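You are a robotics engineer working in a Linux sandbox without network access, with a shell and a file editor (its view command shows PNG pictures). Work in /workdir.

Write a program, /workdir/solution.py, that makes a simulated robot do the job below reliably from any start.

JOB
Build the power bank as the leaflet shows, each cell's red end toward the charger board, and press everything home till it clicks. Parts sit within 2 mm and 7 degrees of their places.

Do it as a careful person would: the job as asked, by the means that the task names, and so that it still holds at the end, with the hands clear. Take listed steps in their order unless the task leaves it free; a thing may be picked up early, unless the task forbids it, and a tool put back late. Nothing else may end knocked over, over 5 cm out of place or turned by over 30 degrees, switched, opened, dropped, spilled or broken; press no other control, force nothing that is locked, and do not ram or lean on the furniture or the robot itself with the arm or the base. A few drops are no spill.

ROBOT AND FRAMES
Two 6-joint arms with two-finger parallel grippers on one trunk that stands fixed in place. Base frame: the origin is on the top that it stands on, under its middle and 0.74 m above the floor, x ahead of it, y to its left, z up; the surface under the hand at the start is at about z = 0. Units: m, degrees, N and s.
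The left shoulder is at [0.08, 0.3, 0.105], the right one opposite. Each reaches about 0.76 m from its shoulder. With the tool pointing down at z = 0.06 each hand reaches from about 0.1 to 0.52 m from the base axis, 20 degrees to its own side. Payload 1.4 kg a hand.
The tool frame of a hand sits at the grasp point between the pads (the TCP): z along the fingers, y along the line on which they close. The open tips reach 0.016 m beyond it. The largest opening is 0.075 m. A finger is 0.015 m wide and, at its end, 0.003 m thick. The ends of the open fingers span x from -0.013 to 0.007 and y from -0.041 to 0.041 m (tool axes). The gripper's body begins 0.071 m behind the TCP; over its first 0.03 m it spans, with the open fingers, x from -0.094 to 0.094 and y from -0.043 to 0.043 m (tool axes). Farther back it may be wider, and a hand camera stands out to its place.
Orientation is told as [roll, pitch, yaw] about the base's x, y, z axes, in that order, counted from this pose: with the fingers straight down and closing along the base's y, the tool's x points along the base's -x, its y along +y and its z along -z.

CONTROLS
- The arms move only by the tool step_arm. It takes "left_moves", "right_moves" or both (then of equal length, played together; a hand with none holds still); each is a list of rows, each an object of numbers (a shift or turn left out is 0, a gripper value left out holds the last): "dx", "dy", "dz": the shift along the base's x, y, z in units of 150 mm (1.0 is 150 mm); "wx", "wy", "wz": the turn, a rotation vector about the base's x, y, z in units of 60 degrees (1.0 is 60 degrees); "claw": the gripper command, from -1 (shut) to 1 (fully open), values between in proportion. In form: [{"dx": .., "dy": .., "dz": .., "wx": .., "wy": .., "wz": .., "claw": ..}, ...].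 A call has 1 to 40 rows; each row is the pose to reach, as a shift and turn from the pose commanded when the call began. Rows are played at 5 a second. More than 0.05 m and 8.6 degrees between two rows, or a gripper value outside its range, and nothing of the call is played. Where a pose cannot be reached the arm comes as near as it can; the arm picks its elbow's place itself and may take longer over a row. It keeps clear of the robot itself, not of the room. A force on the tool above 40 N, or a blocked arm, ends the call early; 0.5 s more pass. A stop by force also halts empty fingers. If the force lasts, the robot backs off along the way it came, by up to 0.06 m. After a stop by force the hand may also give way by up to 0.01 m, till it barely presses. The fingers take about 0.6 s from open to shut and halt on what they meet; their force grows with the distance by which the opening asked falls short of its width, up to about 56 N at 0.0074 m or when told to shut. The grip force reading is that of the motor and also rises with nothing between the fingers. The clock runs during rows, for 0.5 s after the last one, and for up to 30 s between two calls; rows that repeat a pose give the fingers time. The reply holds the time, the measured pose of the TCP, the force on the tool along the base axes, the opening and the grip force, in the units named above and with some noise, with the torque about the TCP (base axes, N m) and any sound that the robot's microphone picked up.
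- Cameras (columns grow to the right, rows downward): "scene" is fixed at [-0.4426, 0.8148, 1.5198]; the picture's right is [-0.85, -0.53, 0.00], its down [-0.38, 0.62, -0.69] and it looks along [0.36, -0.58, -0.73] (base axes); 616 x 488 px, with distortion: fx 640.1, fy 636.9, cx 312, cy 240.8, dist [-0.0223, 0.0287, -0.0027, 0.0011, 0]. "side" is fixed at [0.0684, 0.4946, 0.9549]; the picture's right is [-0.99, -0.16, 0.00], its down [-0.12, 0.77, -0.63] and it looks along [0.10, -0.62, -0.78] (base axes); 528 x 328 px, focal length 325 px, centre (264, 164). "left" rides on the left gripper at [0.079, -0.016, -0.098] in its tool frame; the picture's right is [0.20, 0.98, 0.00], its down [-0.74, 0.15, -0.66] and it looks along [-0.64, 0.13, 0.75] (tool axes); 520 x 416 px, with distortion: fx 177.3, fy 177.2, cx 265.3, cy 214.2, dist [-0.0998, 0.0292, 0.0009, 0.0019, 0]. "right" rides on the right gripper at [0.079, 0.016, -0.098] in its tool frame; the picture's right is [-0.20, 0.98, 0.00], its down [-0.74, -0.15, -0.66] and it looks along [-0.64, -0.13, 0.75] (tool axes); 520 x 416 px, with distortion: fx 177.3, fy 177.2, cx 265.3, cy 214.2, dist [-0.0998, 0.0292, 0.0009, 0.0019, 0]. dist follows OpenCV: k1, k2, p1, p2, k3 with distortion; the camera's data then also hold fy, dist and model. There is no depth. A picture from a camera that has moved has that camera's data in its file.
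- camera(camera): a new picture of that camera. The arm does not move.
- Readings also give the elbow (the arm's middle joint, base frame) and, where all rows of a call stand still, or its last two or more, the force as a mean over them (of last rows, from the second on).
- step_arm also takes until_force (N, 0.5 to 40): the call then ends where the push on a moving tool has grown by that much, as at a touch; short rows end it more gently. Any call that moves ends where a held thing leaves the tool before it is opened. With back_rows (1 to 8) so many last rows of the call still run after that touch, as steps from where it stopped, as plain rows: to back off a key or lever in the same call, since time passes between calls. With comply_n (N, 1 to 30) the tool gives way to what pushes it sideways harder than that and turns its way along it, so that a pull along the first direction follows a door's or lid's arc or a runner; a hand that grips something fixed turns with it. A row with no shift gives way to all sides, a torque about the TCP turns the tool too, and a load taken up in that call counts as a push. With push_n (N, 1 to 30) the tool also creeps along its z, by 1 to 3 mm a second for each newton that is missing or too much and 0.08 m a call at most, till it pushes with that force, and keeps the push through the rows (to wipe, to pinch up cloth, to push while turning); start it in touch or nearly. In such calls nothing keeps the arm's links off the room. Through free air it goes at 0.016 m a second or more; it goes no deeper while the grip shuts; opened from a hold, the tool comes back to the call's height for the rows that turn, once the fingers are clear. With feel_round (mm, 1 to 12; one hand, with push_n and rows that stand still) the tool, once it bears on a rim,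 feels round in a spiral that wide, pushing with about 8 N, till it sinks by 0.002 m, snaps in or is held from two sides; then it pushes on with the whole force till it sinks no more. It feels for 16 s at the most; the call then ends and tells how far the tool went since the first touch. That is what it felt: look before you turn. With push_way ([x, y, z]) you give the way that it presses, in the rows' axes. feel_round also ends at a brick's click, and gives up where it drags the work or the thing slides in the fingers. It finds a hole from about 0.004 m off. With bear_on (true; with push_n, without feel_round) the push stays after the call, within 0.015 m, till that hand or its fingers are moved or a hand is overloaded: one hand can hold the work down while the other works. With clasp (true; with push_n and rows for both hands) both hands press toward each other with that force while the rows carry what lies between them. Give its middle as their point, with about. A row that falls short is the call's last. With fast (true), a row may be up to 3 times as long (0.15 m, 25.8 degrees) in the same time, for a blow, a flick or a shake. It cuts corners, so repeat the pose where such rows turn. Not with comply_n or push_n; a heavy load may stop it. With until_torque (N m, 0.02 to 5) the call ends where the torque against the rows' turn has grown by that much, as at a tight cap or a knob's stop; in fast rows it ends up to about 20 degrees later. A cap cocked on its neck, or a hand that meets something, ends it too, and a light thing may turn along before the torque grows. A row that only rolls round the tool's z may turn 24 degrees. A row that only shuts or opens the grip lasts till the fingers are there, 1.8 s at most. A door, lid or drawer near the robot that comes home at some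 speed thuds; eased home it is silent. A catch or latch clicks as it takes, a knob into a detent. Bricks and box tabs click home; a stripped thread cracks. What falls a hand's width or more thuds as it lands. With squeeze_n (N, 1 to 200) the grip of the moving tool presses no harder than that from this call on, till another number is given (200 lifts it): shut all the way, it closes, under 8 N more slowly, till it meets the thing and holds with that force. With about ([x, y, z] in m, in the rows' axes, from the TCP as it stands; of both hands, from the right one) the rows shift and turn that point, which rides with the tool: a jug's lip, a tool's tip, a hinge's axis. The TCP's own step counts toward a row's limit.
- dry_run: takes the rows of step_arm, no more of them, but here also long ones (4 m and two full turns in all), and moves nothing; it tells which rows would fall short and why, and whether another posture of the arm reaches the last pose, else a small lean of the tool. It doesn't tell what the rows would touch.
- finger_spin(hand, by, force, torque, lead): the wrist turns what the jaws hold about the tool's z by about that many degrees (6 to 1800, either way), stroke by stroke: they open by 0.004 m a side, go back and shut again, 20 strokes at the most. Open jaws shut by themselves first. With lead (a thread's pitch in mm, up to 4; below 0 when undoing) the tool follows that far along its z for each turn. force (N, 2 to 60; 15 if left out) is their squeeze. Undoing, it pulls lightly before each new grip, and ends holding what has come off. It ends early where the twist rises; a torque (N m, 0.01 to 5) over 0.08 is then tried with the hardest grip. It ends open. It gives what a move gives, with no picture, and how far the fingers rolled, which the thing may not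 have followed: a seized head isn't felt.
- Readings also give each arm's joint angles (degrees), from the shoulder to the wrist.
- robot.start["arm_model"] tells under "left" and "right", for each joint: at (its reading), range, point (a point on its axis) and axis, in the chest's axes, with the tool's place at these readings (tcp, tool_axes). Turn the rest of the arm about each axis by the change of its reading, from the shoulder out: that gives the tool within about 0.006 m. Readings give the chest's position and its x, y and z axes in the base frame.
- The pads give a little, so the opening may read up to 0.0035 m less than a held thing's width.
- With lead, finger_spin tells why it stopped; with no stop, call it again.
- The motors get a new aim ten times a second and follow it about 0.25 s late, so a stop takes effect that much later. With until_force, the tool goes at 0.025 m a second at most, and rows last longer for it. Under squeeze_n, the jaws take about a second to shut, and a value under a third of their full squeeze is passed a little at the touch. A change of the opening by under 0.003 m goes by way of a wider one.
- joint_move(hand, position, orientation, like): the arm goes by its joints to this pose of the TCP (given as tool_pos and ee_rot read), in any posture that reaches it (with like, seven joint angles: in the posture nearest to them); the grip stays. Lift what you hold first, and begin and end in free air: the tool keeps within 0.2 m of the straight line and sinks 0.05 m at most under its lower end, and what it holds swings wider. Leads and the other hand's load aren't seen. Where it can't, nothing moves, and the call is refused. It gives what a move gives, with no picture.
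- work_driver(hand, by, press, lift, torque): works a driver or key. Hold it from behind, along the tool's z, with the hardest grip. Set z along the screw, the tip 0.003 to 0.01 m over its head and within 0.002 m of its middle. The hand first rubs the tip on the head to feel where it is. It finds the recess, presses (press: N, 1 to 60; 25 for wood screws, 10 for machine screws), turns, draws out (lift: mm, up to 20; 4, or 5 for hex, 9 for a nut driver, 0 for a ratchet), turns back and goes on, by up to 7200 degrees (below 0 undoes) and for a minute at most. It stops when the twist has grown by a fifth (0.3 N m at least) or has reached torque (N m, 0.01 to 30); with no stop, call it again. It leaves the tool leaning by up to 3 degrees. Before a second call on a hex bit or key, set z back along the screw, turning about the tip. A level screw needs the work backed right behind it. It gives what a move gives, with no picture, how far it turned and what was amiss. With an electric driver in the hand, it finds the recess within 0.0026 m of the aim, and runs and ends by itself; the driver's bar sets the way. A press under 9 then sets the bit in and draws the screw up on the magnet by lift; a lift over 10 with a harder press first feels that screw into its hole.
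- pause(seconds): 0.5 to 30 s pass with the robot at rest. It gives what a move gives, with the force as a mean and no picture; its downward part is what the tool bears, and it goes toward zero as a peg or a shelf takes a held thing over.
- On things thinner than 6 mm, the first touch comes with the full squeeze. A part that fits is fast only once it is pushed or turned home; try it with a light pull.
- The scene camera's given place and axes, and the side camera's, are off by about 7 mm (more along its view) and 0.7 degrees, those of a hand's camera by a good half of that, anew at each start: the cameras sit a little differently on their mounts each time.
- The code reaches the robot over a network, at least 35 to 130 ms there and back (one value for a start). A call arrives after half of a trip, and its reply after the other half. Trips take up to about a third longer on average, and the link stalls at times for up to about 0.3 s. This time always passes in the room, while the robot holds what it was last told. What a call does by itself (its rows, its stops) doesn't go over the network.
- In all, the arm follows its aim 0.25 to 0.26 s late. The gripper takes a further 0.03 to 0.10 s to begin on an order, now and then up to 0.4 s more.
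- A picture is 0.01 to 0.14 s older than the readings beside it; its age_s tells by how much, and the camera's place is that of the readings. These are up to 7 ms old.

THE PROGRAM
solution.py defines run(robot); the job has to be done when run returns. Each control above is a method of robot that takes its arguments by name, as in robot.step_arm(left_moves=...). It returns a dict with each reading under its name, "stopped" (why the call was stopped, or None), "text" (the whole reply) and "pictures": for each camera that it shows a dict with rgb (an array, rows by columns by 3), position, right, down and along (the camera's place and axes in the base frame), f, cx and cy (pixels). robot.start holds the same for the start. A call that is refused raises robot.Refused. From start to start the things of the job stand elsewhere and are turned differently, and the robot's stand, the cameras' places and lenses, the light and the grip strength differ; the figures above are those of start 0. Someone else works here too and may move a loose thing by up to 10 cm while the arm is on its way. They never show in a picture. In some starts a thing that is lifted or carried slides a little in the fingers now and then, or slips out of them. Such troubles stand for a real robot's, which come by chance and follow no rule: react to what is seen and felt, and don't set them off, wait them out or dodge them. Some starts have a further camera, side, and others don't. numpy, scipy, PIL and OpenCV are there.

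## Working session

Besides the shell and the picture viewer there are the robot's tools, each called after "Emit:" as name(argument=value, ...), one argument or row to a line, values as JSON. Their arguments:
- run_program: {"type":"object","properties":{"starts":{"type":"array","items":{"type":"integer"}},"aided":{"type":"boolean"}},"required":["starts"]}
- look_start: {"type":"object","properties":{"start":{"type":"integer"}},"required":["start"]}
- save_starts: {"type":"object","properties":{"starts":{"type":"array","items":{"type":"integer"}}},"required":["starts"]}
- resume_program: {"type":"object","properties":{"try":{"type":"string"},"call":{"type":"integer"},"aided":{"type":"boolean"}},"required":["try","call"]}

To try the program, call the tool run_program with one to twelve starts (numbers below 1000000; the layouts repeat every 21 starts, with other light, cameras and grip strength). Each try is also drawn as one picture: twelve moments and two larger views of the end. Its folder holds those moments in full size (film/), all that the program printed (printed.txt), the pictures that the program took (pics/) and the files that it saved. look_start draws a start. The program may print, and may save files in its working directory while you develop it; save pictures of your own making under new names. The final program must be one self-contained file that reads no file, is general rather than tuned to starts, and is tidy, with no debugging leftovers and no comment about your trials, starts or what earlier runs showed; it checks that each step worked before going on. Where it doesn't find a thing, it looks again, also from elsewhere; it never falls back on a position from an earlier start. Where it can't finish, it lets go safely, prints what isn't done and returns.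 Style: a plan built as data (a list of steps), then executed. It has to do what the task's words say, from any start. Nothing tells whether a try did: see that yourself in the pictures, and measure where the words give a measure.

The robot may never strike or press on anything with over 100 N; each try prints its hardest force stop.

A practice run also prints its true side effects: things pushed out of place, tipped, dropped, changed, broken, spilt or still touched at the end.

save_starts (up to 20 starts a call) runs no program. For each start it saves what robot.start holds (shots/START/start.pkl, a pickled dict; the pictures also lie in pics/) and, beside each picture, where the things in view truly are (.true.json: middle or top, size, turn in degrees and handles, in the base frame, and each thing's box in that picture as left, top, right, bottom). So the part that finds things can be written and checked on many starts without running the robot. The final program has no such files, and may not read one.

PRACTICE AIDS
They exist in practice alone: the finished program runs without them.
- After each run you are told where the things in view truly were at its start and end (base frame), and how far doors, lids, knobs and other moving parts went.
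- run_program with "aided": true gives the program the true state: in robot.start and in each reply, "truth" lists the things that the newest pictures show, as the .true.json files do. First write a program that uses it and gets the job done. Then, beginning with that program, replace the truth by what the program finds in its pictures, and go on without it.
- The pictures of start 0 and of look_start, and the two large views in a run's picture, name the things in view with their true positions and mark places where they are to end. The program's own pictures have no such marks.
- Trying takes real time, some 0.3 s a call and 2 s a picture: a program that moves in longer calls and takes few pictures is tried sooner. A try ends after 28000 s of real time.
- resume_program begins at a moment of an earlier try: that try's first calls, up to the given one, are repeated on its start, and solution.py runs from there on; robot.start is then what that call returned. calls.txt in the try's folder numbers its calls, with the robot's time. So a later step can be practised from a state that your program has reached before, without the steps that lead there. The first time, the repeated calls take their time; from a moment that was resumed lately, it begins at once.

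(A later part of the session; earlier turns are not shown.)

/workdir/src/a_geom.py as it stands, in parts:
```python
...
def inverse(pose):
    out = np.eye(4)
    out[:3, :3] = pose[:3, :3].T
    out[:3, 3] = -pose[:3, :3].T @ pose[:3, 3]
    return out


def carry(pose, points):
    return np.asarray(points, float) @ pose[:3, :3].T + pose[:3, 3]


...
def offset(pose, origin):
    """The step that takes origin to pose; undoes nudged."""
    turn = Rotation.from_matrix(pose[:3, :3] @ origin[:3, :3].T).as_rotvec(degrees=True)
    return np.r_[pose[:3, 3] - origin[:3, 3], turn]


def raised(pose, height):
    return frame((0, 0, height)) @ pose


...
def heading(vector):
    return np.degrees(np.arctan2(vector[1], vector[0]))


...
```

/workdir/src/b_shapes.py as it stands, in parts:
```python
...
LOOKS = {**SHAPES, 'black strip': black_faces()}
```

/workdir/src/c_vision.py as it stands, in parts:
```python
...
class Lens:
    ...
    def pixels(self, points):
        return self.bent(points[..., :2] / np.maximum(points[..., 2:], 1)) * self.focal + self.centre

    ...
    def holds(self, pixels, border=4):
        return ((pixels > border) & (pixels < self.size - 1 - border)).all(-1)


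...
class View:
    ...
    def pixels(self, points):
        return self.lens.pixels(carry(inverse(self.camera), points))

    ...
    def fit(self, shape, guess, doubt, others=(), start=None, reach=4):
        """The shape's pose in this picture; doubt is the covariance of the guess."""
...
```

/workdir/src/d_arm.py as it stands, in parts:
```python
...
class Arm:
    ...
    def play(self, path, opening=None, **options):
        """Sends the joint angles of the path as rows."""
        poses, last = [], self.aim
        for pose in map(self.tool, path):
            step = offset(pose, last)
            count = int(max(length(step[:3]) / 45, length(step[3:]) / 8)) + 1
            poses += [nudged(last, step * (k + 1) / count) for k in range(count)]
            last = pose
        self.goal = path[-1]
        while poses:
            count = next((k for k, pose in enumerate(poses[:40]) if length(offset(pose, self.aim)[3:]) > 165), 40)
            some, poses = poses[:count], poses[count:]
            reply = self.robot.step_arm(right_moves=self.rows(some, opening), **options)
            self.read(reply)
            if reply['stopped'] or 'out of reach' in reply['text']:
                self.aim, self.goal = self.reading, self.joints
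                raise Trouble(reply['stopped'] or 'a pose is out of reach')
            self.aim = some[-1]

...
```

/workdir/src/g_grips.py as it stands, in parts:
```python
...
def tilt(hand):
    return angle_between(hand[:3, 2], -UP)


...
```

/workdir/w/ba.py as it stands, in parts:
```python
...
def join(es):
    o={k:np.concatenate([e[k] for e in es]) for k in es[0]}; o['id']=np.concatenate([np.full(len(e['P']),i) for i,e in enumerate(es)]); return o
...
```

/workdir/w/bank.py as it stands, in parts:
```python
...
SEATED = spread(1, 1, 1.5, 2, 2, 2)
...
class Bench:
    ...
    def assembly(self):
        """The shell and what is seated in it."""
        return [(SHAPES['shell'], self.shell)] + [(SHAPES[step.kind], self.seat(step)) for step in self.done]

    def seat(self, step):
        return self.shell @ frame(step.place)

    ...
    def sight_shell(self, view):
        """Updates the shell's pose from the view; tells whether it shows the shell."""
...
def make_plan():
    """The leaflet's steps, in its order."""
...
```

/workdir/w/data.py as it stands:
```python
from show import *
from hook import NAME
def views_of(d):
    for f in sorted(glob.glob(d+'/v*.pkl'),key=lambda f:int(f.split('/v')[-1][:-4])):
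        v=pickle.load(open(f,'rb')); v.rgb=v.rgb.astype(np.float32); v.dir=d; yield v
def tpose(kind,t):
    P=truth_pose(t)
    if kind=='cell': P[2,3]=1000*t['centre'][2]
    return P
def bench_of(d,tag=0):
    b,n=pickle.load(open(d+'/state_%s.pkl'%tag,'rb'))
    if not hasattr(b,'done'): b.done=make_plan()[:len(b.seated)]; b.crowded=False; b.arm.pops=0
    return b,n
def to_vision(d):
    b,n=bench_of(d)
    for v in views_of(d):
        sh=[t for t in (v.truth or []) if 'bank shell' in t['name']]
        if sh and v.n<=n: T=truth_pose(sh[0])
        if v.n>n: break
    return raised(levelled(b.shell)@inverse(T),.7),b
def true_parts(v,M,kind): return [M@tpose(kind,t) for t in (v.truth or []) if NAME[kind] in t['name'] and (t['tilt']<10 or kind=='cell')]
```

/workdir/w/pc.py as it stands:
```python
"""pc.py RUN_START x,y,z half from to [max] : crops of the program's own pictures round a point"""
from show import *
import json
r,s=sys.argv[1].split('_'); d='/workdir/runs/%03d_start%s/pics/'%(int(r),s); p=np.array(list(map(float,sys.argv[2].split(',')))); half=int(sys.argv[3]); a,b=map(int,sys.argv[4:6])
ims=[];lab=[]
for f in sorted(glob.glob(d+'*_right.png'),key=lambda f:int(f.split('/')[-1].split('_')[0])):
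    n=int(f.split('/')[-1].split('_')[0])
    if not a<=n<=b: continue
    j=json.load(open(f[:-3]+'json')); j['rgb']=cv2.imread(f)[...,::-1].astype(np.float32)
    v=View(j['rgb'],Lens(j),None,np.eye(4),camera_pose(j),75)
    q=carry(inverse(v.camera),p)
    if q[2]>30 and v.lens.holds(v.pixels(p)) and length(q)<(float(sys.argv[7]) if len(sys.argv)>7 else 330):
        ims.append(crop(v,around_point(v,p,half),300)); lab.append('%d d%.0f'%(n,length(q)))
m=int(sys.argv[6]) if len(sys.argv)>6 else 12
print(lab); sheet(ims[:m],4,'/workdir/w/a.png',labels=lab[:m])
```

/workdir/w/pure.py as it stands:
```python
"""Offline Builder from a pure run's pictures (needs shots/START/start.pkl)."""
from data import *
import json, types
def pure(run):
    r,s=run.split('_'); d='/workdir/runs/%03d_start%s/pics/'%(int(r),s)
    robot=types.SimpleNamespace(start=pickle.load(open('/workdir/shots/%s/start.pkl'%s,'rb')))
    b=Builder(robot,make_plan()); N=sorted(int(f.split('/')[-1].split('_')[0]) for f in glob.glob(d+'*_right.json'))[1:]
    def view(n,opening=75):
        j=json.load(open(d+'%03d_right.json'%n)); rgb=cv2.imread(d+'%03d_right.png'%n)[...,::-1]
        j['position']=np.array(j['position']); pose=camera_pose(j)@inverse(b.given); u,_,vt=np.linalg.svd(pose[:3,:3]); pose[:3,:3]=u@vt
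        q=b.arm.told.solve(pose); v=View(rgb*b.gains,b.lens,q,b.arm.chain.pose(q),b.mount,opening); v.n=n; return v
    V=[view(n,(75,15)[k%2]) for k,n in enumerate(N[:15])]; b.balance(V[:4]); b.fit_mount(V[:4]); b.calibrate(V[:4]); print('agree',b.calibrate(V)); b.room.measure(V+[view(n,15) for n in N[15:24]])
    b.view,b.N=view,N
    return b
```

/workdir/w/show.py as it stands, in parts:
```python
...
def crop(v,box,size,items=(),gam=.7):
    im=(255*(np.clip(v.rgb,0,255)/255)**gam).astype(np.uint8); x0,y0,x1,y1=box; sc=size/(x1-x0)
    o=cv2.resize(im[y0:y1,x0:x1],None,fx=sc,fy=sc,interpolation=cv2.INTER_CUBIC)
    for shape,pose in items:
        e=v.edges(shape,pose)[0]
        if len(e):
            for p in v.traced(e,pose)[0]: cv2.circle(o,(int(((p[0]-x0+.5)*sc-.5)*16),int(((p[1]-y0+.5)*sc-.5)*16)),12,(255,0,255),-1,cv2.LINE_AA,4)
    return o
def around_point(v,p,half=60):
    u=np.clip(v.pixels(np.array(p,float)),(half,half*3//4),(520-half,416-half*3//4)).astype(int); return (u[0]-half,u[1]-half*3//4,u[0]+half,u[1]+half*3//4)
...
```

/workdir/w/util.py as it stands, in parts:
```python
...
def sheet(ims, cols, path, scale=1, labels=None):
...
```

View /workdir/w/a303.png

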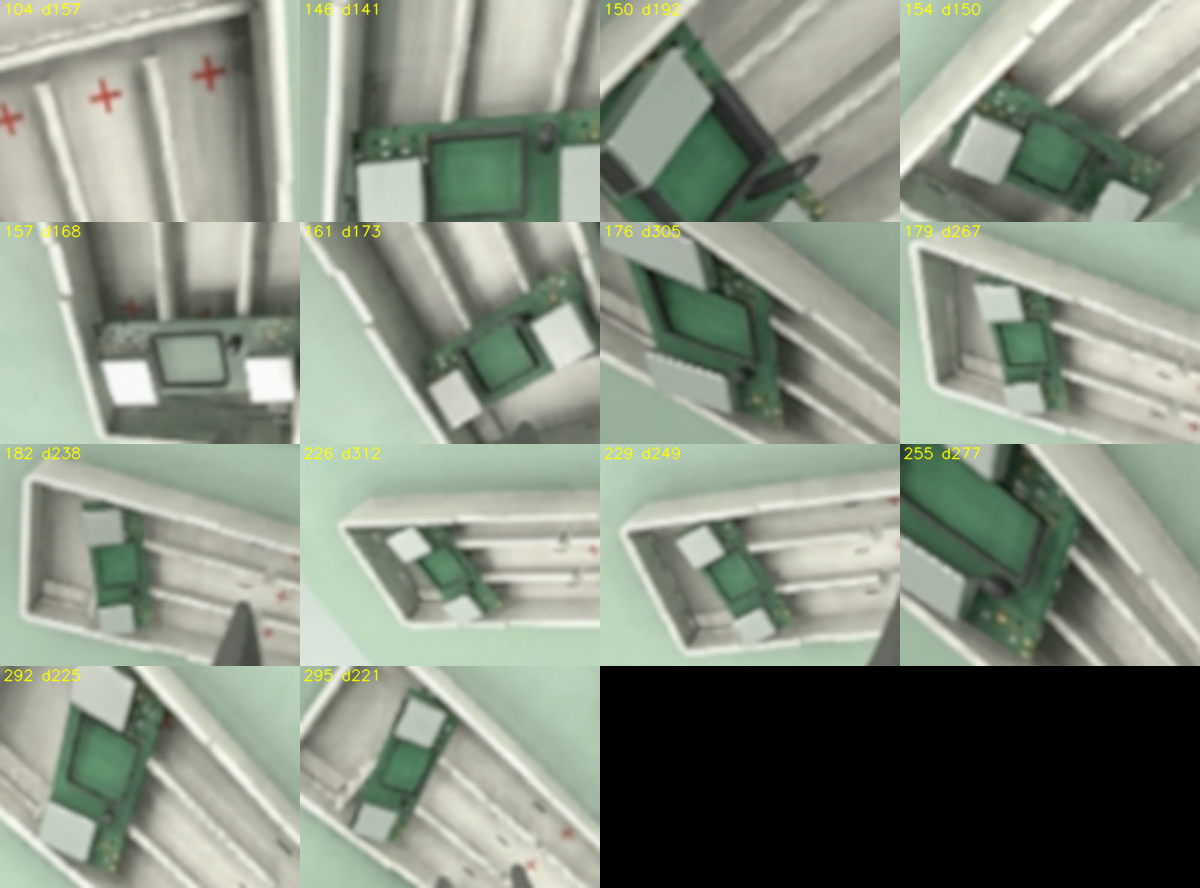

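```bash
cd /workdir; cat src/c_vision.py
```

```text
# ---------------------------------------------------------------- pictures

# For each colour, its first and last hue, its least and most saturation, and its least value.
HUES = {
    'red': (-15, 16, 0.42, 1, 0.15), 'orange': (16, 36, 0.45, 1, 0.2), 'yellow': (36, 62, 0.45, 1, 0.2),
    'green': (105, 170, 0.38, 1, 0.1), 'circuit': (95, 175, 0.13, 1, 0.1), 'cyan': (172, 210, 0.22, 1, 0.33),
    'blue': (206, 240, 0.28, 1, 0.15), 'table': (90, 168, 0.09, 0.33, 0.25),
}


class Lens:
    def __init__(self, picture):
        self.focal = np.array([picture['f'], picture.get('fy', picture['f'])])
        self.centre = np.array([picture['cx'], picture['cy']]) - 0.5
        self.bend = picture.get('dist', (0, 0, 0, 0, 0))
        self.size = np.array(picture['rgb'].shape[1::-1])

    def bent(self, flat):
        k1, k2, p1, p2, k3 = self.bend
        x, y = flat[..., 0], flat[..., 1]
        r = x * x + y * y
        gain = 1 + r * (k1 + r * (k2 + r * k3))
        return np.stack([x * gain + 2 * p1 * x * y + p2 * (r + 2 * x * x),
                         y * gain + 2 * p2 * x * y + p1 * (r + 2 * y * y)], -1)

    def pixels(self, points):
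        return self.bent(points[..., :2] / np.maximum(points[..., 2:], 1)) * self.focal + self.centre

    def rays(self, pixels):
        flat = wanted = (np.asarray(pixels, float) - self.centre) / self.focal
        for _ in range(20):
            flat = flat + 0.6 * (wanted - self.bent(flat))
        return np.concatenate([flat, np.ones_like(flat[..., :1])], -1)

    def holds(self, pixels, border=4):
        return ((pixels > border) & (pixels < self.size - 1 - border)).all(-1)


def sample(image, pixels, way=cv2.INTER_CUBIC):
    flat = np.clip(pixels.reshape(-1, 2), -9, 9999).astype(np.float32)
    rows = np.vstack([flat, np.zeros((512 - len(flat) % 512, 2), np.float32)]).reshape(-1, 512, 2)
    values = cv2.remap(image, rows, None, way, borderMode=cv2.BORDER_REPLICATE)
    return values.reshape(-1, *image.shape[2:])[:len(flat)].reshape(pixels.shape[:-1] + image.shape[2:])


@dataclass
class Fit:
    """A pose found in a picture, with the share of the edges in view that bear it out."""
    pose: np.ndarray
    doubt: np.ndarray
    support: float = 0.0
    seen: float = 0.0


def blended(a, b):
    """The pose that best agrees with two fits."""
    gain = a.doubt @ np.linalg.inv(a.doubt + b.doubt)
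    return Fit(nudged(a.pose, gain @ offset(b.pose, a.pose)), a.doubt - gain @ a.doubt, b.support, b.seen)


class View:
    """A picture of the hand camera, with the hand's pose and opening when it was taken."""

    def __init__(self, rgb, lens, joints, hand, mount, opening):
        self.rgb, self.lens, self.joints, self.opening = rgb, lens, joints, opening
        self.hand, self.mount = hand, mount

    @property
    def camera(self):
        return self.hand @ self.mount

    def mask(self, colour):
        hue, saturation, value = hsv_of(self)
        if colour in ('white', 'silver'):
            return (value > 0.43) & (saturation < 0.2) & ((np.abs(hue - 190) > 110) | (saturation < 0.06))
        if colour == 'black':
            return (value < 0.3) & (saturation < 0.3)
        if colour == 'shade':
            return (value < 0.62 * cv2.morphologyEx(value, cv2.MORPH_CLOSE, np.ones((17, 17)))) & (value < 0.25)
        low, high, palest, fullest, darkest = HUES[colour]
        return ((hue - low) % 360 < high - low) & (saturation > palest) & (saturation <= fullest) & (value > darkest)

    def shows_table(self, points):
        """1 for the points that show the bare table, 0 for those that do not, nan for those out of sight."""
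        shown = sample(self.mask('table').astype(np.uint8), self.pixels(points), cv2.INTER_NEAREST)
        return np.where(self.in_sight(points), shown, np.nan)

    def greenness(self, points):
        """How green the points look; nan for those that are dark, gaudy or out of sight."""
        red, green, blue = sample(self.rgb, self.pixels(points)).T
        share = 1 - (red + blue) / 2 / np.maximum(green, 1)
        return np.where(self.in_sight(points) & (green > 70) & (np.abs(share - 0.1) < 0.2), share, np.nan)

    def patches(self, colour, height, known=()):
        """The patches of a colour, but for the known shapes', as rectangles on a level: middle, length, width and heading."""
        mask = cv2.morphologyEx(self.mask(colour).astype(np.uint8), cv2.MORPH_CLOSE, np.ones((3, 3), np.uint8))
        for corners in [carry(pose, solid.corners) for shape, pose in known for solid in shape.solids if solid.colour == colour]:
            if self.lens.holds(self.pixels(corners)).any():
                outline = cv2.convexHull(np.rint(self.pixels(corners).clip(-999, 999)).astype(np.int32))
                cv2.polylines(cv2.fillConvexPoly(mask, outline, 0), [outline], True, 0, 5)
        for contour in cv2.findContours(mask, cv2.RETR_EXTERNAL, cv2.CHAIN_APPROX_NONE)[0]:
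            if cv2.contourArea(contour) >= 6:
                points = self.on_level(contour[::len(contour) // 40 + 1, 0], height)
                if length(points - self.camera[:3, 3]).max() < 520:
                    middle, (a, b), angle = cv2.minAreaRect(points[:, :2].astype(np.float32))
                    yield np.r_[middle, height], max(a, b), min(a, b), angle + 90 * (b > a)

    def tint_at(self, points, colour):
        return sample(self.rgb, self.pixels(points)) @ TINTS[colour]

    def pixels(self, points):
        return self.lens.pixels(carry(inverse(self.camera), points))

    def on_level(self, pixels, height):
        """Where the rays through these pixels meet the level plane at that height."""
        rays, eye = self.lens.rays(pixels) @ self.camera[:3, :3].T, self.camera[:3, 3]
        return eye + rays * ((height - eye[2]) / np.minimum(rays[..., 2], -1e-3))[..., None]

    def in_sight(self, points, others=()):
        """Which points are in the picture and hidden neither by the hand nor by the other shapes."""
        eye, clear = self.camera[:3, 3], self.lens.holds(self.pixels(points))
        hand = [(FINGERS[s], self.hand @ frame((0, s * self.opening / 2, 0))) for s in (-1, 1)]
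        for shape, pose in hand + [(GRIPPER, self.hand)] + list(others):
            middle = carry(pose, shape.middle) - eye
            near = clear & (length(np.cross(unit(points - eye), middle)) < shape.radius + 2)
            if near.any():
                back = inverse(pose)
                clear[near] = ~shape.hides(carry(back, eye), carry(back, points[near]), 0.7)
        return clear

    def edges(self, shape, pose, others=()):
        """The shape's edges in sight, and which share of those that face the camera they are."""
        edges = shape.edges(carry(inverse(pose), self.camera[:3, 3]))
        clear = self.in_sight(carry(pose, edges.points), others)
        return edges[clear], clear.sum() / max(len(edges), 1)

    def traced(self, edges, pose):
        """The edges' pixels, and there the ways along them and into their colour."""
        lay = inverse(self.camera) @ pose
        pixels, ahead, inside = (self.lens.pixels(carry(lay, edges.points + 0.05 * way))
                                 for way in (0, edges.along, edges.inward))
        along = unit(ahead - pixels)
        across = along[:, ::-1] * (1, -1)
        return pixels, along, across * np.sign((across * (inside - pixels)).sum(1))[:, None]

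    def misses(self, edges, pose, reach):
        """How many pixels off the picture shows each edge, how surely, and how a step would move it."""
        pixels, along, across = self.traced(edges, pose)
        steps = np.arange(-reach - 1, reach + 1.1, 0.5)
        grid = (pixels[:, None, None] + steps[:, None, None] * across[:, None, None] +
                np.array([-0.8, 0, 0.8])[:, None] * along[:, None, None])
        profile = np.einsum('nstc,nc->ns', sample(self.rgb, grid), TINT_TABLE[edges.colours]) / 3
        rise, steps = profile[:, 2:] - profile[:, :-2], steps[2:-2]
        before, here, after = rise[:, :-2], rise[:, 1:-1], rise[:, 2:]
        merit = np.where((here >= before) & (here > after), np.minimum(here, 30), 0)
        best = np.arange(len(edges)), (merit * np.exp(-0.8 * (steps / reach) ** 2)).argmax(1)
        vertex = (before - after)[best] / np.minimum((before - 2 * here + after)[best], -1e-6)
        points, back = carry(pose, edges.points), inverse(self.camera)
        moves = np.stack([((self.lens.pixels(carry(back, points + 0.01 * axis)) - pixels) * across).sum(1)
                          for axis in np.eye(3)], 1) / 0.01
        turns = np.radians(np.cross(points - pose[:3, 3], moves))
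        return (steps[best[1]] + np.clip(vertex, -2, 2) / 4, np.clip(merit[best] / 8 - 0.3, 0, 1),
                np.hstack([moves, turns]), edges.colours)

    def fit(self, shape, guess, doubt, others=(), start=None, reach=4):
        """The shape's pose in this picture; doubt is the covariance of the guess."""
        pose = guess if start is None else start
        for turn, reach in enumerate((reach, reach, (reach + 2) // 2, 2, 2, 2)):
            if turn % 2 == 0:
                edges, seen = self.edges(shape, pose, others)
            if len(edges) < 8:
                return Fit(guess, doubt)
            step, cover, agree = settle_edges([self.misses(edges, pose, reach)], offset(guess, pose), doubt, reach)
            pose = nudged(pose, step)
        return Fit(pose, cover, agree, seen)

    def loosened(self, fit, slack):
        """The fit with more doubt: the slack, and its distance, which a single picture tells poorly."""
        ray = np.r_[fit.pose[:3, 3] - self.camera[:3, 3], 0, 0, 0] / 30
        return Fit(fit.pose, fit.doubt + slack + np.outer(ray, ray), fit.support, fit.seen)

    def likeness(self, shape, pose, others=()):
        """The least share, over the shape's colours, of its edges that have their colour inside them."""
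        edges, _ = self.edges(shape, pose, others)
        if len(edges) < 8:
            return 0
        pixels, _, across = self.traced(edges, pose)
        shares = [1]
        for index in np.unique(edges.colours):
            mine = edges.colours == index
            if COLOURS[index] in (*HUES, 'black') and mine.sum() >= 6:
                mask = self.mask(COLOURS[index]).astype(np.uint8)
                inside = [sample(mask, pixels[mine] + k * across[mine], cv2.INTER_NEAREST) for k in (1, 2, 3)]
                shares.append(np.max(inside, 0).mean())
        return min(shares)

    def search(self, shape, poses, span, others=(), keep=3, step=1.5):
        """Those of the poses, each shifted on its level by up to span, that suit the picture best."""
        found = []
        for pose in poses:
            edges, seen = self.edges(shape, pose, others)
            if len(edges) < 8:
                continue
            edges = edges[::len(edges) // 70 + 1]
            pixels, _, across = self.traced(edges, pose)
            points = carry(pose, edges.points)
            rates = np.array([self.pixels(points + axis) - pixels for axis in np.eye(3)[:2]])
            axes = [np.linspace(-span, span, 2 * int(min(span * np.median(length(r)) / step, 24)) + 3) for r in rates]
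            shifts = np.stack(np.meshgrid(*axes), -1).reshape(-1, 2)
            spots = np.rint(pixels + np.tensordot(shifts, rates, 1)).astype(int)
            u, v = np.clip(spots, 0, self.lens.size - 1).transpose(2, 0, 1)
            mix = (across[:, :, None] * TINT_TABLE[edges.colours][:, None]).reshape(-1, 6).astype(np.float32)
            rise = np.einsum('snc,nc->sn', slopes_of(self)[v, u], mix)
            merit = np.clip(rise / 7, -0.3, 1).mean(1) * min(1, 0.5 + seen)
            found.append((merit.max(), frame((*shifts[merit.argmax()], 0)) @ pose))
        return [pose for _, pose in sorted(found, key=lambda f: -f[0])[:keep]]


@functools.lru_cache(4)
def hsv_of(view):
    return cv2.split(cv2.cvtColor(cv2.GaussianBlur(view.rgb, (0, 0), 0.6) / 255, cv2.COLOR_RGB2HSV))


@functools.lru_cache(2)
def slopes_of(view):
    soft = cv2.GaussianBlur(view.rgb, (0, 0), 1.0)
    return np.dstack([cv2.Sobel(soft, cv2.CV_32F, *way) / 8 for way in ((1, 0), (0, 1))])


def settle_edges(measures, pull, doubt, reach):
    """The step that best meets the measured edges and the guess, its covariance, and the share met."""
    miss, sure, slope, colours = (np.concatenate(column) for column in zip(*measures))
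    blurs = colours[:, None] == np.unique(colours)
    slope, pull = np.c_[slope, blurs], np.r_[pull, np.zeros(blurs.shape[1])]
    prior = np.eye(len(pull)) / 0.3 ** 2
    prior[:6, :6] = np.linalg.inv(doubt)
    worth = min(1, 40 / len(miss)) / 0.3 ** 2
    step = np.zeros(len(pull))
    for width in reach * np.array([1, 0.6, 0.4, 0.3]):
        weight = worth * sure / (1 + ((miss - slope @ step) / width) ** 2) ** 2
        cover = np.linalg.inv(slope.T @ (slope * weight[:, None]) + prior)
        step = cover @ (slope.T @ (weight * miss) + prior @ pull)
    agree = (np.abs(miss - slope @ step) < 0.8) & (sure > 0.3)
    return step[:6], cover[:6, :6], agree.mean()


def find_mount(views, given):
    """The camera's true pose in the hand's frame, from the outline of the fingers in the views."""
    alike = [View(v.rgb, v.lens, v.joints, np.eye(4), given, v.opening) for v in views]
    edges = [finger_edges(v.opening) for v in views]
    open_views = [v for v in alike if v.opening > 70]
    bright = cv2.GaussianBlur(np.percentile([v.rgb.mean(2) for v in open_views], 80, 0).astype(np.float32), (0, 0), 1)
    outline = finger_edges(75)

    def contrast(shift):
        pixels, _, across = open_views[0].traced(outline, frame(shift))
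        return np.minimum(sample(bright, pixels - 1.5 * across) - sample(bright, pixels + 1.5 * across), 50).mean()

    pose = frame(max(itertools.product(range(-12, 13, 2), range(-10, 11, 2), range(-12, 13, 4)), key=contrast))
    for reach in (5, 4, 3, 2, 2, 2):
        measures = [v.misses(e, pose, reach) for v, e in zip(alike, edges)]
        step, _, _ = settle_edges(measures, offset(np.eye(4), pose), spread(5, 5, 5, 0.3, 0.3, 0.3), reach)
        pose = nudged(pose, step)
    return inverse(pose) @ given
```

```bash
cd /workdir/w; python pc.py 55_309 291,-255,20 55 700 830 20 220; cp a.png a309.png; sed -n 738,830p ../runs/055_start309/calls.txt | tr '\n' ';' | sed 's/ s / /g; s/step_arm/S/g; s/dry_run/D/g; s/camera/CAM/g'
```

```text
['704 d159', '707 d144', '711 d141', '714 d149', '741 d195', '744 d190', '746 d189', '749 d189', '751 d186', '754 d194', '781 d163', '784 d157', '787 d158', '789 d156', '792 d169', '802 d154', '814 d143', '824 d166']
738 1117.6 S;739 1118.8 S;740 1120.1 S;741 1121.3 S;742 1122.1 S;743 1123.9 S;744 1124.0 CAM;745 1127.8 S;746 1129.8 S;747 1131.0 S;748 1132.2 S;749 1133.4 S;750 1134.7 S;751 1135.9 S;752 1137.1 S;753 1137.9 S;754 1139.7 S;755 1139.8 CAM;756 1144.1 S;757 1146.2 S;758 1147.4 S;759 1148.6 S;760 1149.8 S;761 1150.6 S;762 1152.4 S;763 1152.7 D;764 1155.3 S;765 1155.4 CAM;766 1155.8 D;767 1157.8 S;768 1157.9 CAM;769 1158.2 D;770 1158.4 D;771 1158.5 D;772 1158.7 D;773 1161.5 S;774 1164.9 S;775 1167.9 S;776 1168.0 CAM;777 1169.8 S;778 1171.4 S;779 1173.0 S;780 1175.1 S;781 1176.9 S;782 1177.0 D;783 1177.2 D;784 1177.3 D;785 1179.7 S;786 1179.8 CAM;787 1180.2 D;788 1182.4 S;789 1182.5 CAM;790 1186.8 S;791 1189.8 S;792 1189.9 CAM;793 1192.9 S;794 1196.0 S;795 1196.0 CAM;796 1199.1 S;797 1202.1 S;798 1202.2 CAM;799 1205.3 S;800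 1205.4 CAM;801 1208.4 S;802 1208.5 CAM;803 1211.0 S;804 1211.1 CAM;805 1212.7 S;806 1214.7 S;807 1214.8 CAM;808 1219.3 S;809 1221.3 S;810 1222.5 S;811 1223.7 S;812 1225.0 S;813 1226.2 S;814 1227.4 S;815 1228.6 S;816 1229.6 S;817 1231.2 S;818 1231.4 D;819 1234.8 S;820 1234.9 CAM;821 1237.0 D;822 1238.8 S;823 1238.9 CAM;824 1240.9 D;825 1242.7 S;826 1242.8 CAM;827 1245.2 D;828 1247.6 S;829 1247.7 CAM;830 1250.6 CAM;
```

View /workdir/w/a309.png

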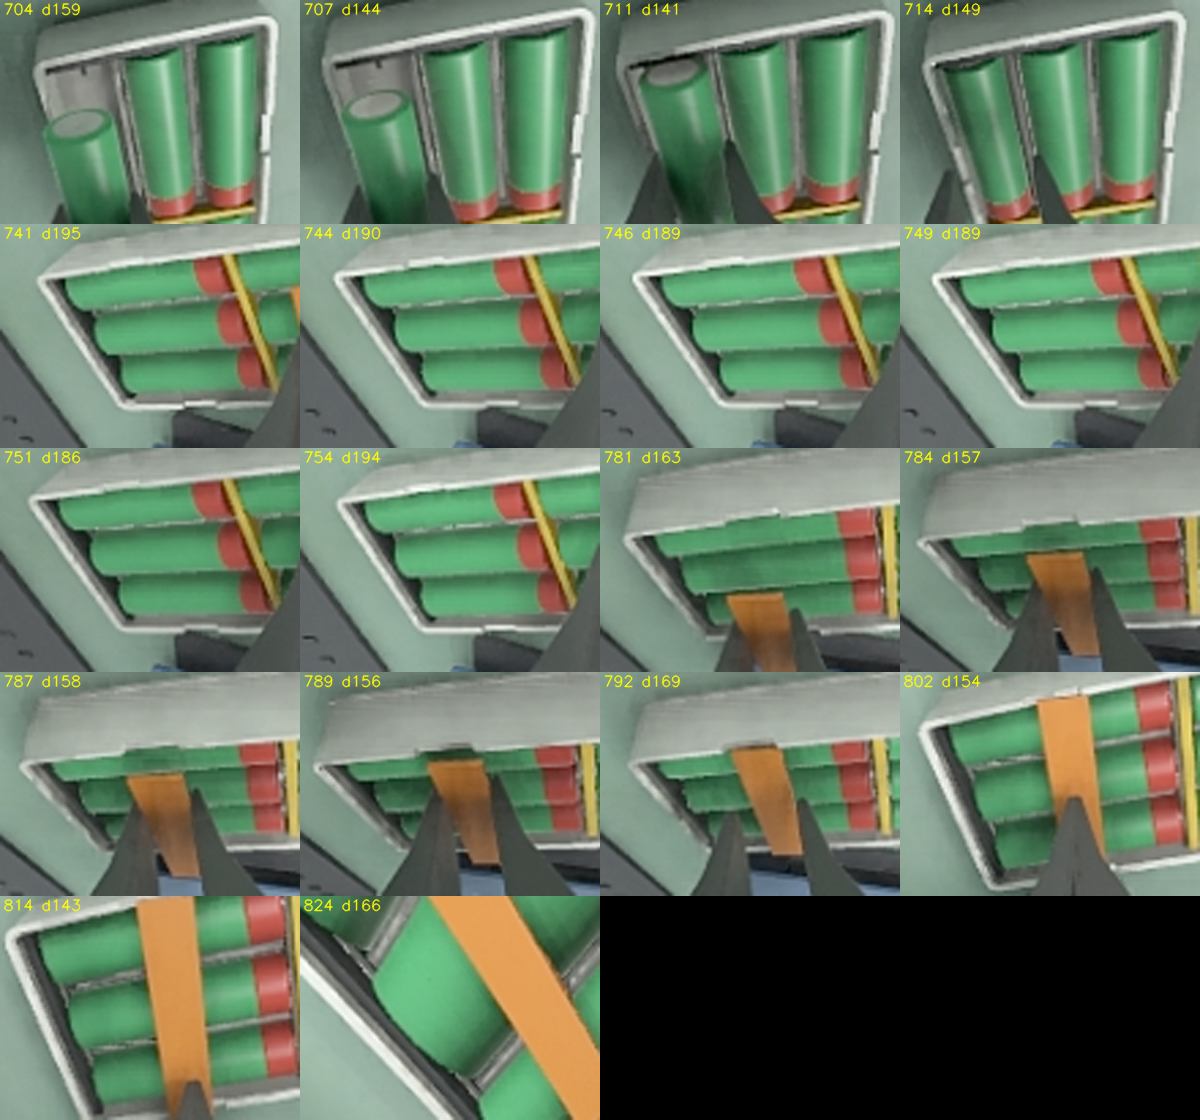

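```bash
cd /workdir/w; cat > cl.py <<'E'
import sys
r,s=sys.argv[1].split('_'); n=0; out=[]; last=0
for l in open('/workdir/runs/%03d_start%s/calls.txt'%(int(r),s)):
    p=l.split()
    if len(p)<4: continue
    t=float(p[1])
    if p[3]!='dry_run': n+=1
    if int(sys.argv[2])<=n<=int(sys.argv[3]):
        out.append('D' if p[3]=='dry_run' else ('\nCAM%d(call %s)'%(n,p[0]) if p[3]=='camera' else '%.1f'%(t-last))+' '.join(['']+p[4:]))
    last=t
print(' '.join(out))
E
python cl.py 55_309 700 991; python pc.py 55_309 291,-235,20 90 824 991 24 240; cp a.png a309.png
```

```text
2.0 
CAM701(call 877) D 1.8 
CAM703(call 880) D 1.8 
CAM705(call 883) D 2.4 
CAM707(call 886) D D D D 3.8 3.4 
CAM710(call 893) 3.1 
CAM712(call 895) 1.8 2.0 1.8 D D D 2.0 
CAM717(call 903) D 2.2 
CAM719(call 906) 4.3 
CAM721(call 908) 3.1 3.0 
CAM724(call 911) 3.0 3.0 
CAM727(call 914) 3.1 3.0 
CAM730(call 917) 3.1 3.0 
CAM733(call 920) 2.5 2.4 1.6 1.7 
CAM738(call 925) 1.5 1.6 
CAM741(call 928) 4.6 3.0 2.1 1.2 1.2 1.3 1.2 1.2 1.2 1.0 1.6 D 3.2 
CAM754(call 942) D 1.6 
CAM756(call 945) D 1.8 
CAM758(call 948) D 2.1 
CAM760(call 951) 
CAM761(call 952) 7.4 2.0 1.2 1.2 1.3 1.2 1.2 1.2 0.9 1.6 
CAM772(call 963) 4.2 2.0 1.2 1.3 1.2 1.2 1.2 1.2 0.8 1.6 
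CAM783(call 974) 4.7 2.0 1.2 1.2 1.2 1.2 1.3 1.2 0.8 1.6 D 2.0 
CAM795(call 987) D 1.9 
CAM797(call 990) D 1.8 
CAM799(call 993) D 2.4 
CAM801(call 996) 
CAM802(call 997) 7.5 2.0 1.2 1.3 1.2 1.2 1.2 1.2 0.9 1.6 
CAM813(call 1008) 4.2 2.0 1.2 1.2 1.2 1.2 1.2 1.3 0.8 1.6 
CAM824(call 1019) 4.6 2.0 1.3 1.2 1.2 1.2 1.2 1.2 0.8 1.7 D 2.0 
CAM836(call 1032) D 1.8 
CAM838(call 1035) D 1.9 
CAM840(call 1038) D 2.4 
CAM842(call 1041) D 2.0 
CAM844(call 1044) D 1.6 
CAM846(call 1047) D 1.8 
CAM848(call 1050) D 2.2 
CAM850(call 1053) D D D D 3.6 3.4 
CAM853(call 1060) 3.1 
CAM855(call 1062) 1.8 2.0 1.8 D D D 2.0 
CAM860(call 1070) D 2.2 
CAM862(call 1073) 4.3 
CAM864(call 1075) 3.0 3.0 
CAM867(call 1078) 2.5 2.4 1.6 1.6 
CAM872(call 1083) 1.6 1.6 
CAM875(call 1086) 4.6 2.0 1.2 1.2 1.2 1.2 1.2 1.2 1.0 1.7 D 3.3 
CAM887(call 1099) D 1.8 
CAM889(call 1102) D 1.8 
CAM891(call 1105) D 2.4 
CAM893(call 1108) 
CAM894(call 1109) 7.3 3.0 2.1 1.2 1.2 1.2 1.2 1.2 1.2 0.8 1.6 
CAM906(call 1121) 4.1 2.0 1.2 1.2 1.2 1.2 1.3 1.2 0.8 1.6 
CAM917(call 1132) 4.5 2.0 1.2 1.2 1.2 1.2 1.3 1.2 0.8 1.6 D 2.0 
CAM929(call 1145) D 1.9 
CAM931(call 1148) D 1.8 
CAM933(call 1151) D 2.5 
CAM935(call 1154) 
CAM936(call 1155) 7.4 2.0 1.2 1.2 1.2 1.2 1.2 1.3 0.8 1.6 
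CAM947(call 1166) 4.1 2.0 1.2 1.2 1.2 1.2 1.3 1.2 0.8 1.6 
CAM958(call 1177) 4.5 2.0 1.2 1.3 1.1 1.3 1.2 1.2 0.8 1.6 D 2.0 
CAM970(call 1190) D 1.9 
CAM972(call 1193) D 1.8 
CAM974(call 1196) D 2.4 
CAM976(call 1199) D 2.0 
CAM978(call 1202) D 1.6 
CAM980(call 1205) D 1.8 
CAM982(call 1208) D 2.0 
CAM984(call 1211) D D D D 3.8 3.4 
CAM987(call 1218) 1.9 2.0 1.8 D D D 2.0
['835 d151', '845 d139', '848 d154', '852 d134', '855 d134', '858 d134', '860 d135', '862 d134', '864 d130', '867 d138', '880 d153', '883 d187', '886 d157', '889 d220', '890 d220', '902 d152', '913 d144', '926 d152', '929 d188', '932 d158', '935 d221', '938 d154', '941 d188', '945 d157', '948 d221', '955 d138', '957 d139', '965 d145', '968 d159', '970 d137', '973 d137', '976 d138', '979 d137', '982 d137', '987 d130', '991 d136']
```

View /workdir/w/a309.png

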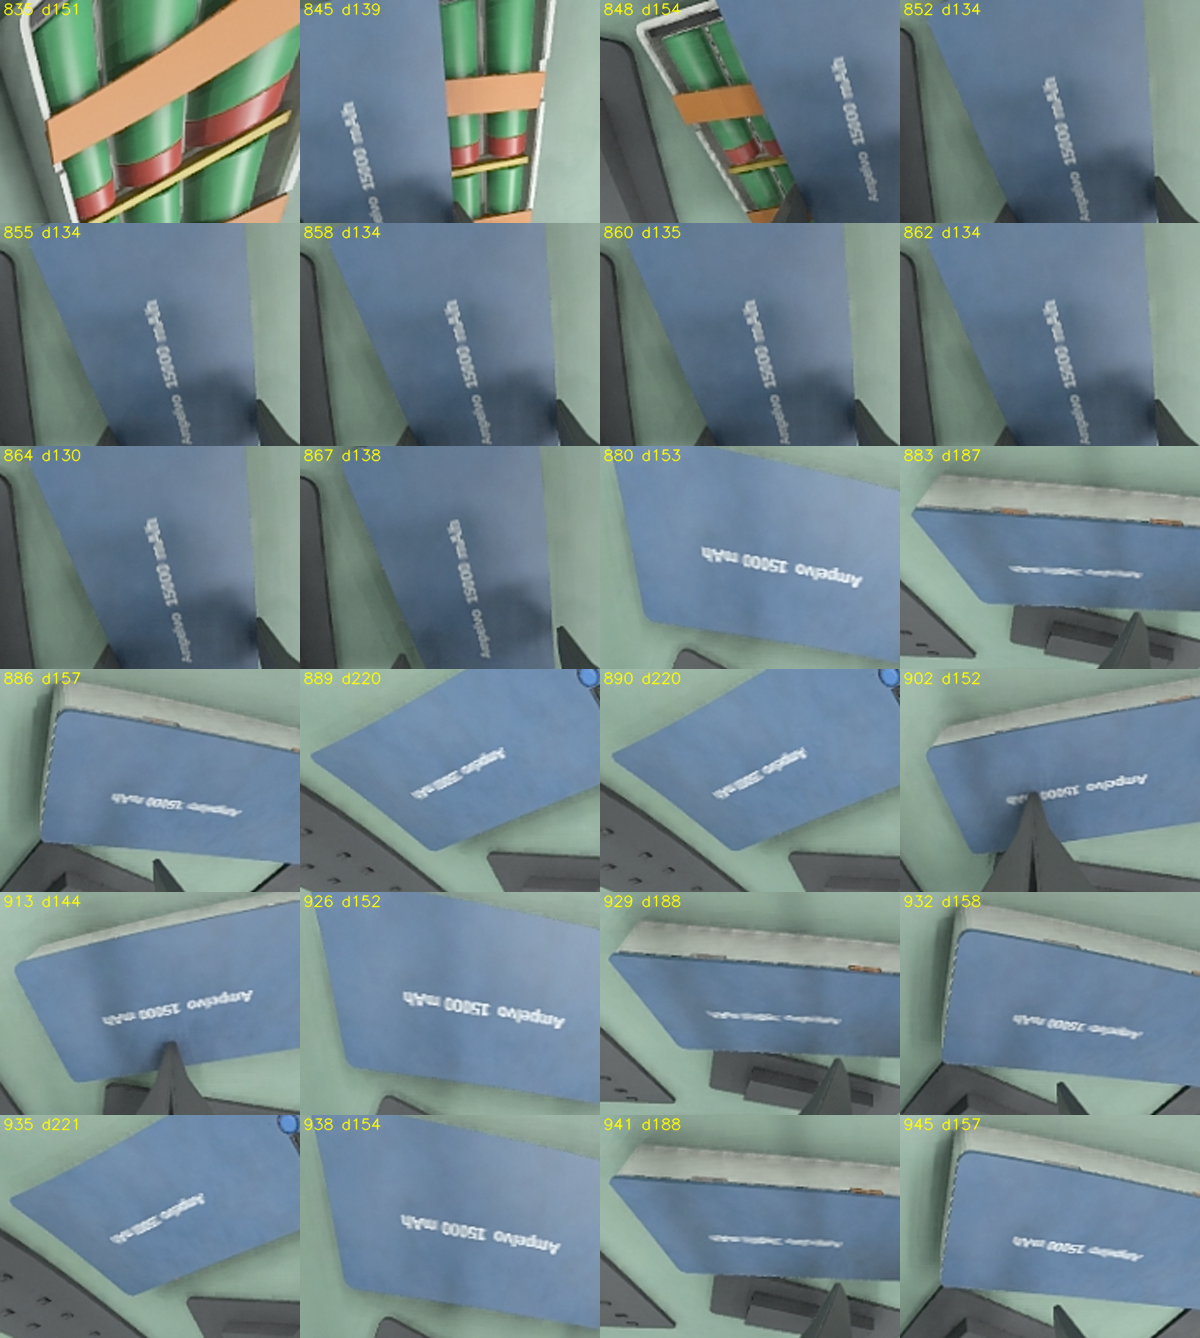

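```bash
cd /workdir/w; cat > t110.py <<'E'
from pure import *
from show import *
b=pure('55_309'); plan=make_plan()
print('shell',b.shell[:3,3].round(1),heading(b.shell[:3,0]))
b.done=plan[:13]; st=plan[13]; ims=[];lab=[]
for n,op in ((781,13),(784,13),(787,13),(789,13),(792,22),(802,0),(814,0),(835,75),(845,66),(848,66),(883,75),(929,75)):
    v=b.view(n,op); ok=b.sight_shell(v) if n<880 else None
    f=v.fit(LOOKS['strap'],b.seat(st),SEATED*4,b.assembly())
    print(n,ok,b.shell[:3,3].round(1),round(heading(b.shell[:3,0]),1),'strap',offset(inverse(b.seat(st))@f.pose,np.eye(4)).round(1),round(f.support,2),round(f.seen,2), 'hand',(inverse(b.seat(st))@v.hand)[:3,3].round(1))
    for y in (33,-33):
        p=carry(b.seat(st),(0,y,5))
        if v.lens.holds(v.pixels(p)) and n>=789:
            ims.append(crop(v,around_point(v,p,22),240)); lab.append('%d y%d'%(n,y))
sheet(ims,6,'a.png',labels=lab)
E
python t110.py
```

```text
agree 10
shell [ 283.3 -206.4    0. ] -89.66661763460466Traceback (most recent call last):
  File "/workdir/w/t110.py", line 7, in <module>
    v=b.view(n,op); ok=b.sight_shell(v) if n<880 else None
                       ~~~~~~~~~~~~~^^^
  File "/workdir/w/hook.py", line 52, in g
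    DEPTH[0]-=1; log(' '*DEPTH[0]+name,before,'->',short(r),after(self,a,k,r) if after else ''); return r
                                                            ~~~~~^^^^^^^^^^^^
  File "/workdir/w/hook.py", line 80, in <lambda>
    lastfit=lambda s,a,k,r: short(a[0].fits[-1][1]) if a[0].fits else ''
                                                       ^^^^^^^^^
AttributeError: 'View' object has no attribute 'fits'. Did you mean: 'fit'?
```

View /workdir/w/a.png

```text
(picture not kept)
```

```bash
cd /workdir/w; sed -i 's/v.n=n; return v/v.n=n; v.fits=[]; return v/' pure.py; python t110.py 2>&1 | grep -v sight_shell
```

```text
agree 10
shell [ 283.3 -206.4    0. ] -89.66661763460466
781 True [ 275.9 -199.6   -3.1] -88.6 strap [ 2.9 -0.3  1.4  0.8  1.1 -3.2] 0.02 0.7 hand [ 1.  -7.5 27.4]
784 True [ 275.  -200.3   -3.1] -88.4 strap [ 4.3 -1.4  3.9  0.9 -9.8 -3.6] 0.55 0.51 hand [ 0.4 -9.3 13.3]
787 True [ 275.  -200.2   -3.2] -88.7 strap [ 4.  -1.1  3.7  2.4 -4.3 -2.5] 0.64 0.49 hand [  0.4 -10.2  13.1]
789 True [ 275.4 -200.7   -3.2] -89.0 strap [ 0.7  1.4  4.9  0.9 -0.1 -3.6] 1.0 0.49 hand [ -0.2 -10.3   8.3]
792 True [ 275.3 -200.1   -3.4] -88.5 strap [ 0.9  1.4  4.9 -3.6 -1.2 -6.1] 0.93 1.0 hand [ -2.5 -17.2  22.4]
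802 True [ 275.4 -200.3   -1.3] -88.3 strap [ 0.6  0.1  1.   1.3 -0.9 -5.2] 0.98 0.57 hand [-0.6 -0.9 17.9]
814 True [ 275.5 -200.2   -1.2] -88.4 strap [ 0.6  0.1  1.3  1.3 -0.9 -6. ] 1.0 0.77 hand [-0.5 21.4 17.8]
835 True [ 277.  -204.    -0.3] -88.3 strap [-1.5  0.2 -0.7  3.1 12.2 -6.4] 1.0 0.45 hand [-27.  126.8  10.9]
845 False [ 277.  -204.    -0.3] -88.3 strap [-0.1 -2.2  0.2  1.3  6.2 -6. ] 0.57 0.56 hand [-46.1  44.9  18.6]
848 False [ 277.  -204.    -0.3] -88.3 strap [-0.8 -1.9 -3.  -0.8  8.1 -5.5] 0.5 0.44 hand [-44.1 -44.2  18.9]
883 None [ 277.  -204.    -0.3] -88.3 strap [ 0.4 -1.5 -2.2  2.6  1.3 -0.6] 0.16 0.43 hand [-97.6 -17.6  39.1]
929 None [ 277.  -204.    -0.3] -88.3 strap [ 1.4 -0.   1.5 -0.1  1.1  0.2] 0.01 0.86 hand [-98.7 -18.8  40. ]
```

View /workdir/w/a.png

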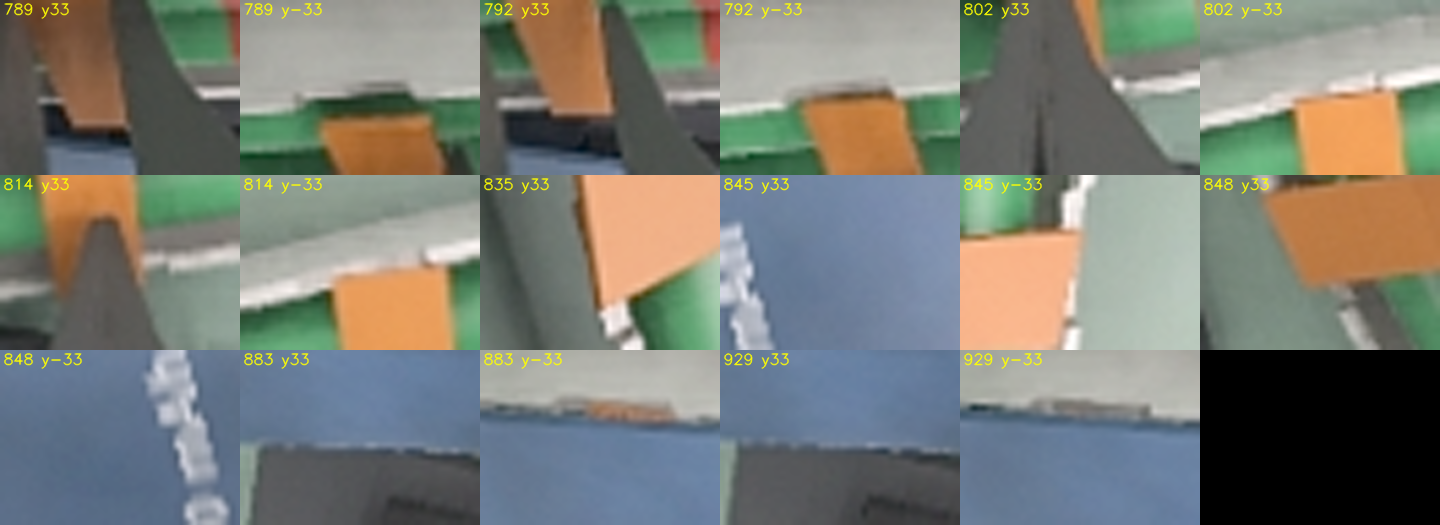

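```bash
cd /workdir/w; cat > t111.py <<'E'
from pure import *
from show import *
b=pure('55_309'); plan=make_plan()
for k,ns in ((12,(741,744,746,749,751,754)),(13,(781,784,787,789,792))):
  b.done=plan[:k]; st=plan[k]; rel=None
  for n in ns[::-1]:
    v=b.view(n,22 if n==ns[-1] else 13); ok=b.sight_shell(v)
    if n>=ns[-2]:
        f=v.fit(LOOKS['strap'],raised(b.seat(st),2),SEATED*4,b.assembly()); rel=inverse(v.hand)@f.pose
    else: f=v.fit(LOOKS['strap'],v.hand@rel,SEATED*2)
    h=inverse(b.seat(st))@v.hand; r=inverse(v.hand)@f.pose
    print(n,ok,'strap',offset(inverse(b.seat(st))@f.pose,np.eye(4)).round(1),round(f.support,2),round(f.seen,2), 'hand y axis',np.degrees(h[:3,1]).round(1),'tilt',round(tilt(v.hand)),'strap long axis in hand',np.degrees(r[:3,1]).round(1),r[:3,3].round(1))
E
python t111.py 2>&1 | grep -v sight_shell; grep -n "strap" ../src/g_grips.py ../src/b_shapes.py
```

```text
agree 10
754 True strap [ 0.4 -0.7  3.2 -0.2 -2.4 -0.8] 0.97 1.0 hand y axis [-56.4  -0.2 -10. ] tilt 10 strap long axis in hand [-57.3  -1.   -0.3] [-9.5  1.2 16.2]
751 True strap [ 0.5  1.7  4.6  1.  -2.3  0.1] 1.0 0.44 hand y axis [-56.4  -0.2  -9.9] tilt 10 strap long axis in hand [-57.3  -0.3  -1.6] [-12.    0.2   4.5]
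749 True strap [ 0.7  1.3  7.8  1.  -2.3 -0.2] 1.0 0.44 hand y axis [-56.4   0.1 -10.1] tilt 10 strap long axis in hand [-57.3  -0.2  -1.6] [-12.    0.3   4.6]
746 True strap [ 1.4  0.9  8.6  0.9 -1.8  0.3] 1.0 0.44 hand y axis [-56.5  -0.4  -9.6] tilt 10 strap long axis in hand [-57.3  -0.3  -1.6] [-12.    0.3   4.5]
744 True strap [ 0.4  1.2  8.2  0.5 -2.3 -0. ] 1.0 0.44 hand y axis [-56.4  -0.1 -10. ] tilt 10 strap long axis in hand [-57.3  -0.2  -1.6] [-12.    0.3   4.5]
741 True strap [ 1.9  5.4 21.5  2.3 -1.6  0.1] 1.0 0.44 hand y axis [-56.4  -0.   -9.9] tilt 10 strap long axis in hand [-57.3  -0.2  -1.8] [-11.9   0.3   4.5]
792 True strap [ 0.8  1.   5.1 -3.7 -1.2 -6. ] 0.93 1.0 hand y axis [-56.5   3.8  -8.9] tilt 26 strap long axis in hand [-50.4  -1.6  27.2] [-9.5  0.7 23.4]
789 True strap [ 0.6  1.1  5.1  0.9 -0.1 -3.6] 1.0 0.49 hand y axis [-56.5   3.7  -8.9] tilt 26 strap long axis in hand [-52.4   0.   23.1] [-9.1  0.5  7.7]
787 True strap [ 1.2  1.3  9.8  0.8  0.3 -3.6] 1.0 0.48 hand y axis [-56.5   3.6  -8.7] tilt 26 strap long axis in hand [-52.3  -0.1  23.3] [-9.1  0.5  7.9]
784 True strap [ 1.3  2.3  9.9  0.8 -0.2 -3.9] 1.0 0.48 hand y axis [-56.5   3.8  -9. ] tilt 26 strap long axis in hand [-52.3  -0.1  23.3] [-9.1  0.4  7.9]
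781 True strap [ 0.9  4.  24.1  0.8  0.8 -3.7] 1.0 0.49 hand y axis [-56.5   4.   -8.7] tilt 26 strap long axis in hand [-52.4   0.2  23.2] [-9.1  0.7  7.9]
../src/g_grips.py:52:    'strap': [Grip((0, y, 5), 90, 14, 3, slack=3) for y in (-11, 11)] + [Grip((0, 0, 5), 0, 68, 2, cost=2)] +
../src/g_grips.py:59:TWINS = {'cap': [(0, 0, yaw) for yaw in range(15, 360, 15)], 'display': [(0, 0, 180)], 'strap': [(0, 0, 180)],
../src/g_grips.py:62:# How far the hand may pitch, roll and skew from a grip. As they close, the pads square any part up but the thin strap.
../src/g_grips.py:64:    'lid': ((0,), (0,), (0,)), 'shell': ((0, 12), (0,), (0,)), 'board': ((0, 12), (0,), (0,)), 'strap': ((0, 12, 24), (0, 10), (0,)),
../src/g_grips.py:74:    'strap': [(UPRIGHT, 15, 0)] + [(lie, 12, rank) for lie, _, rank in ON_SIDE] + [(frame(turn=(180, 0, 0)), 15, 2)],
../src/g_grips.py:153:                            grip.hold(lean[0], lean[1] * (kind == 'strap')) @ frame(shift), least_stops(kind, grip, lean[0]))
../src/b_shapes.py:238:def strap_shape():
../src/b_shapes.py:251:    'strap': strap_shape(), 'lid': lid_shape(),
```

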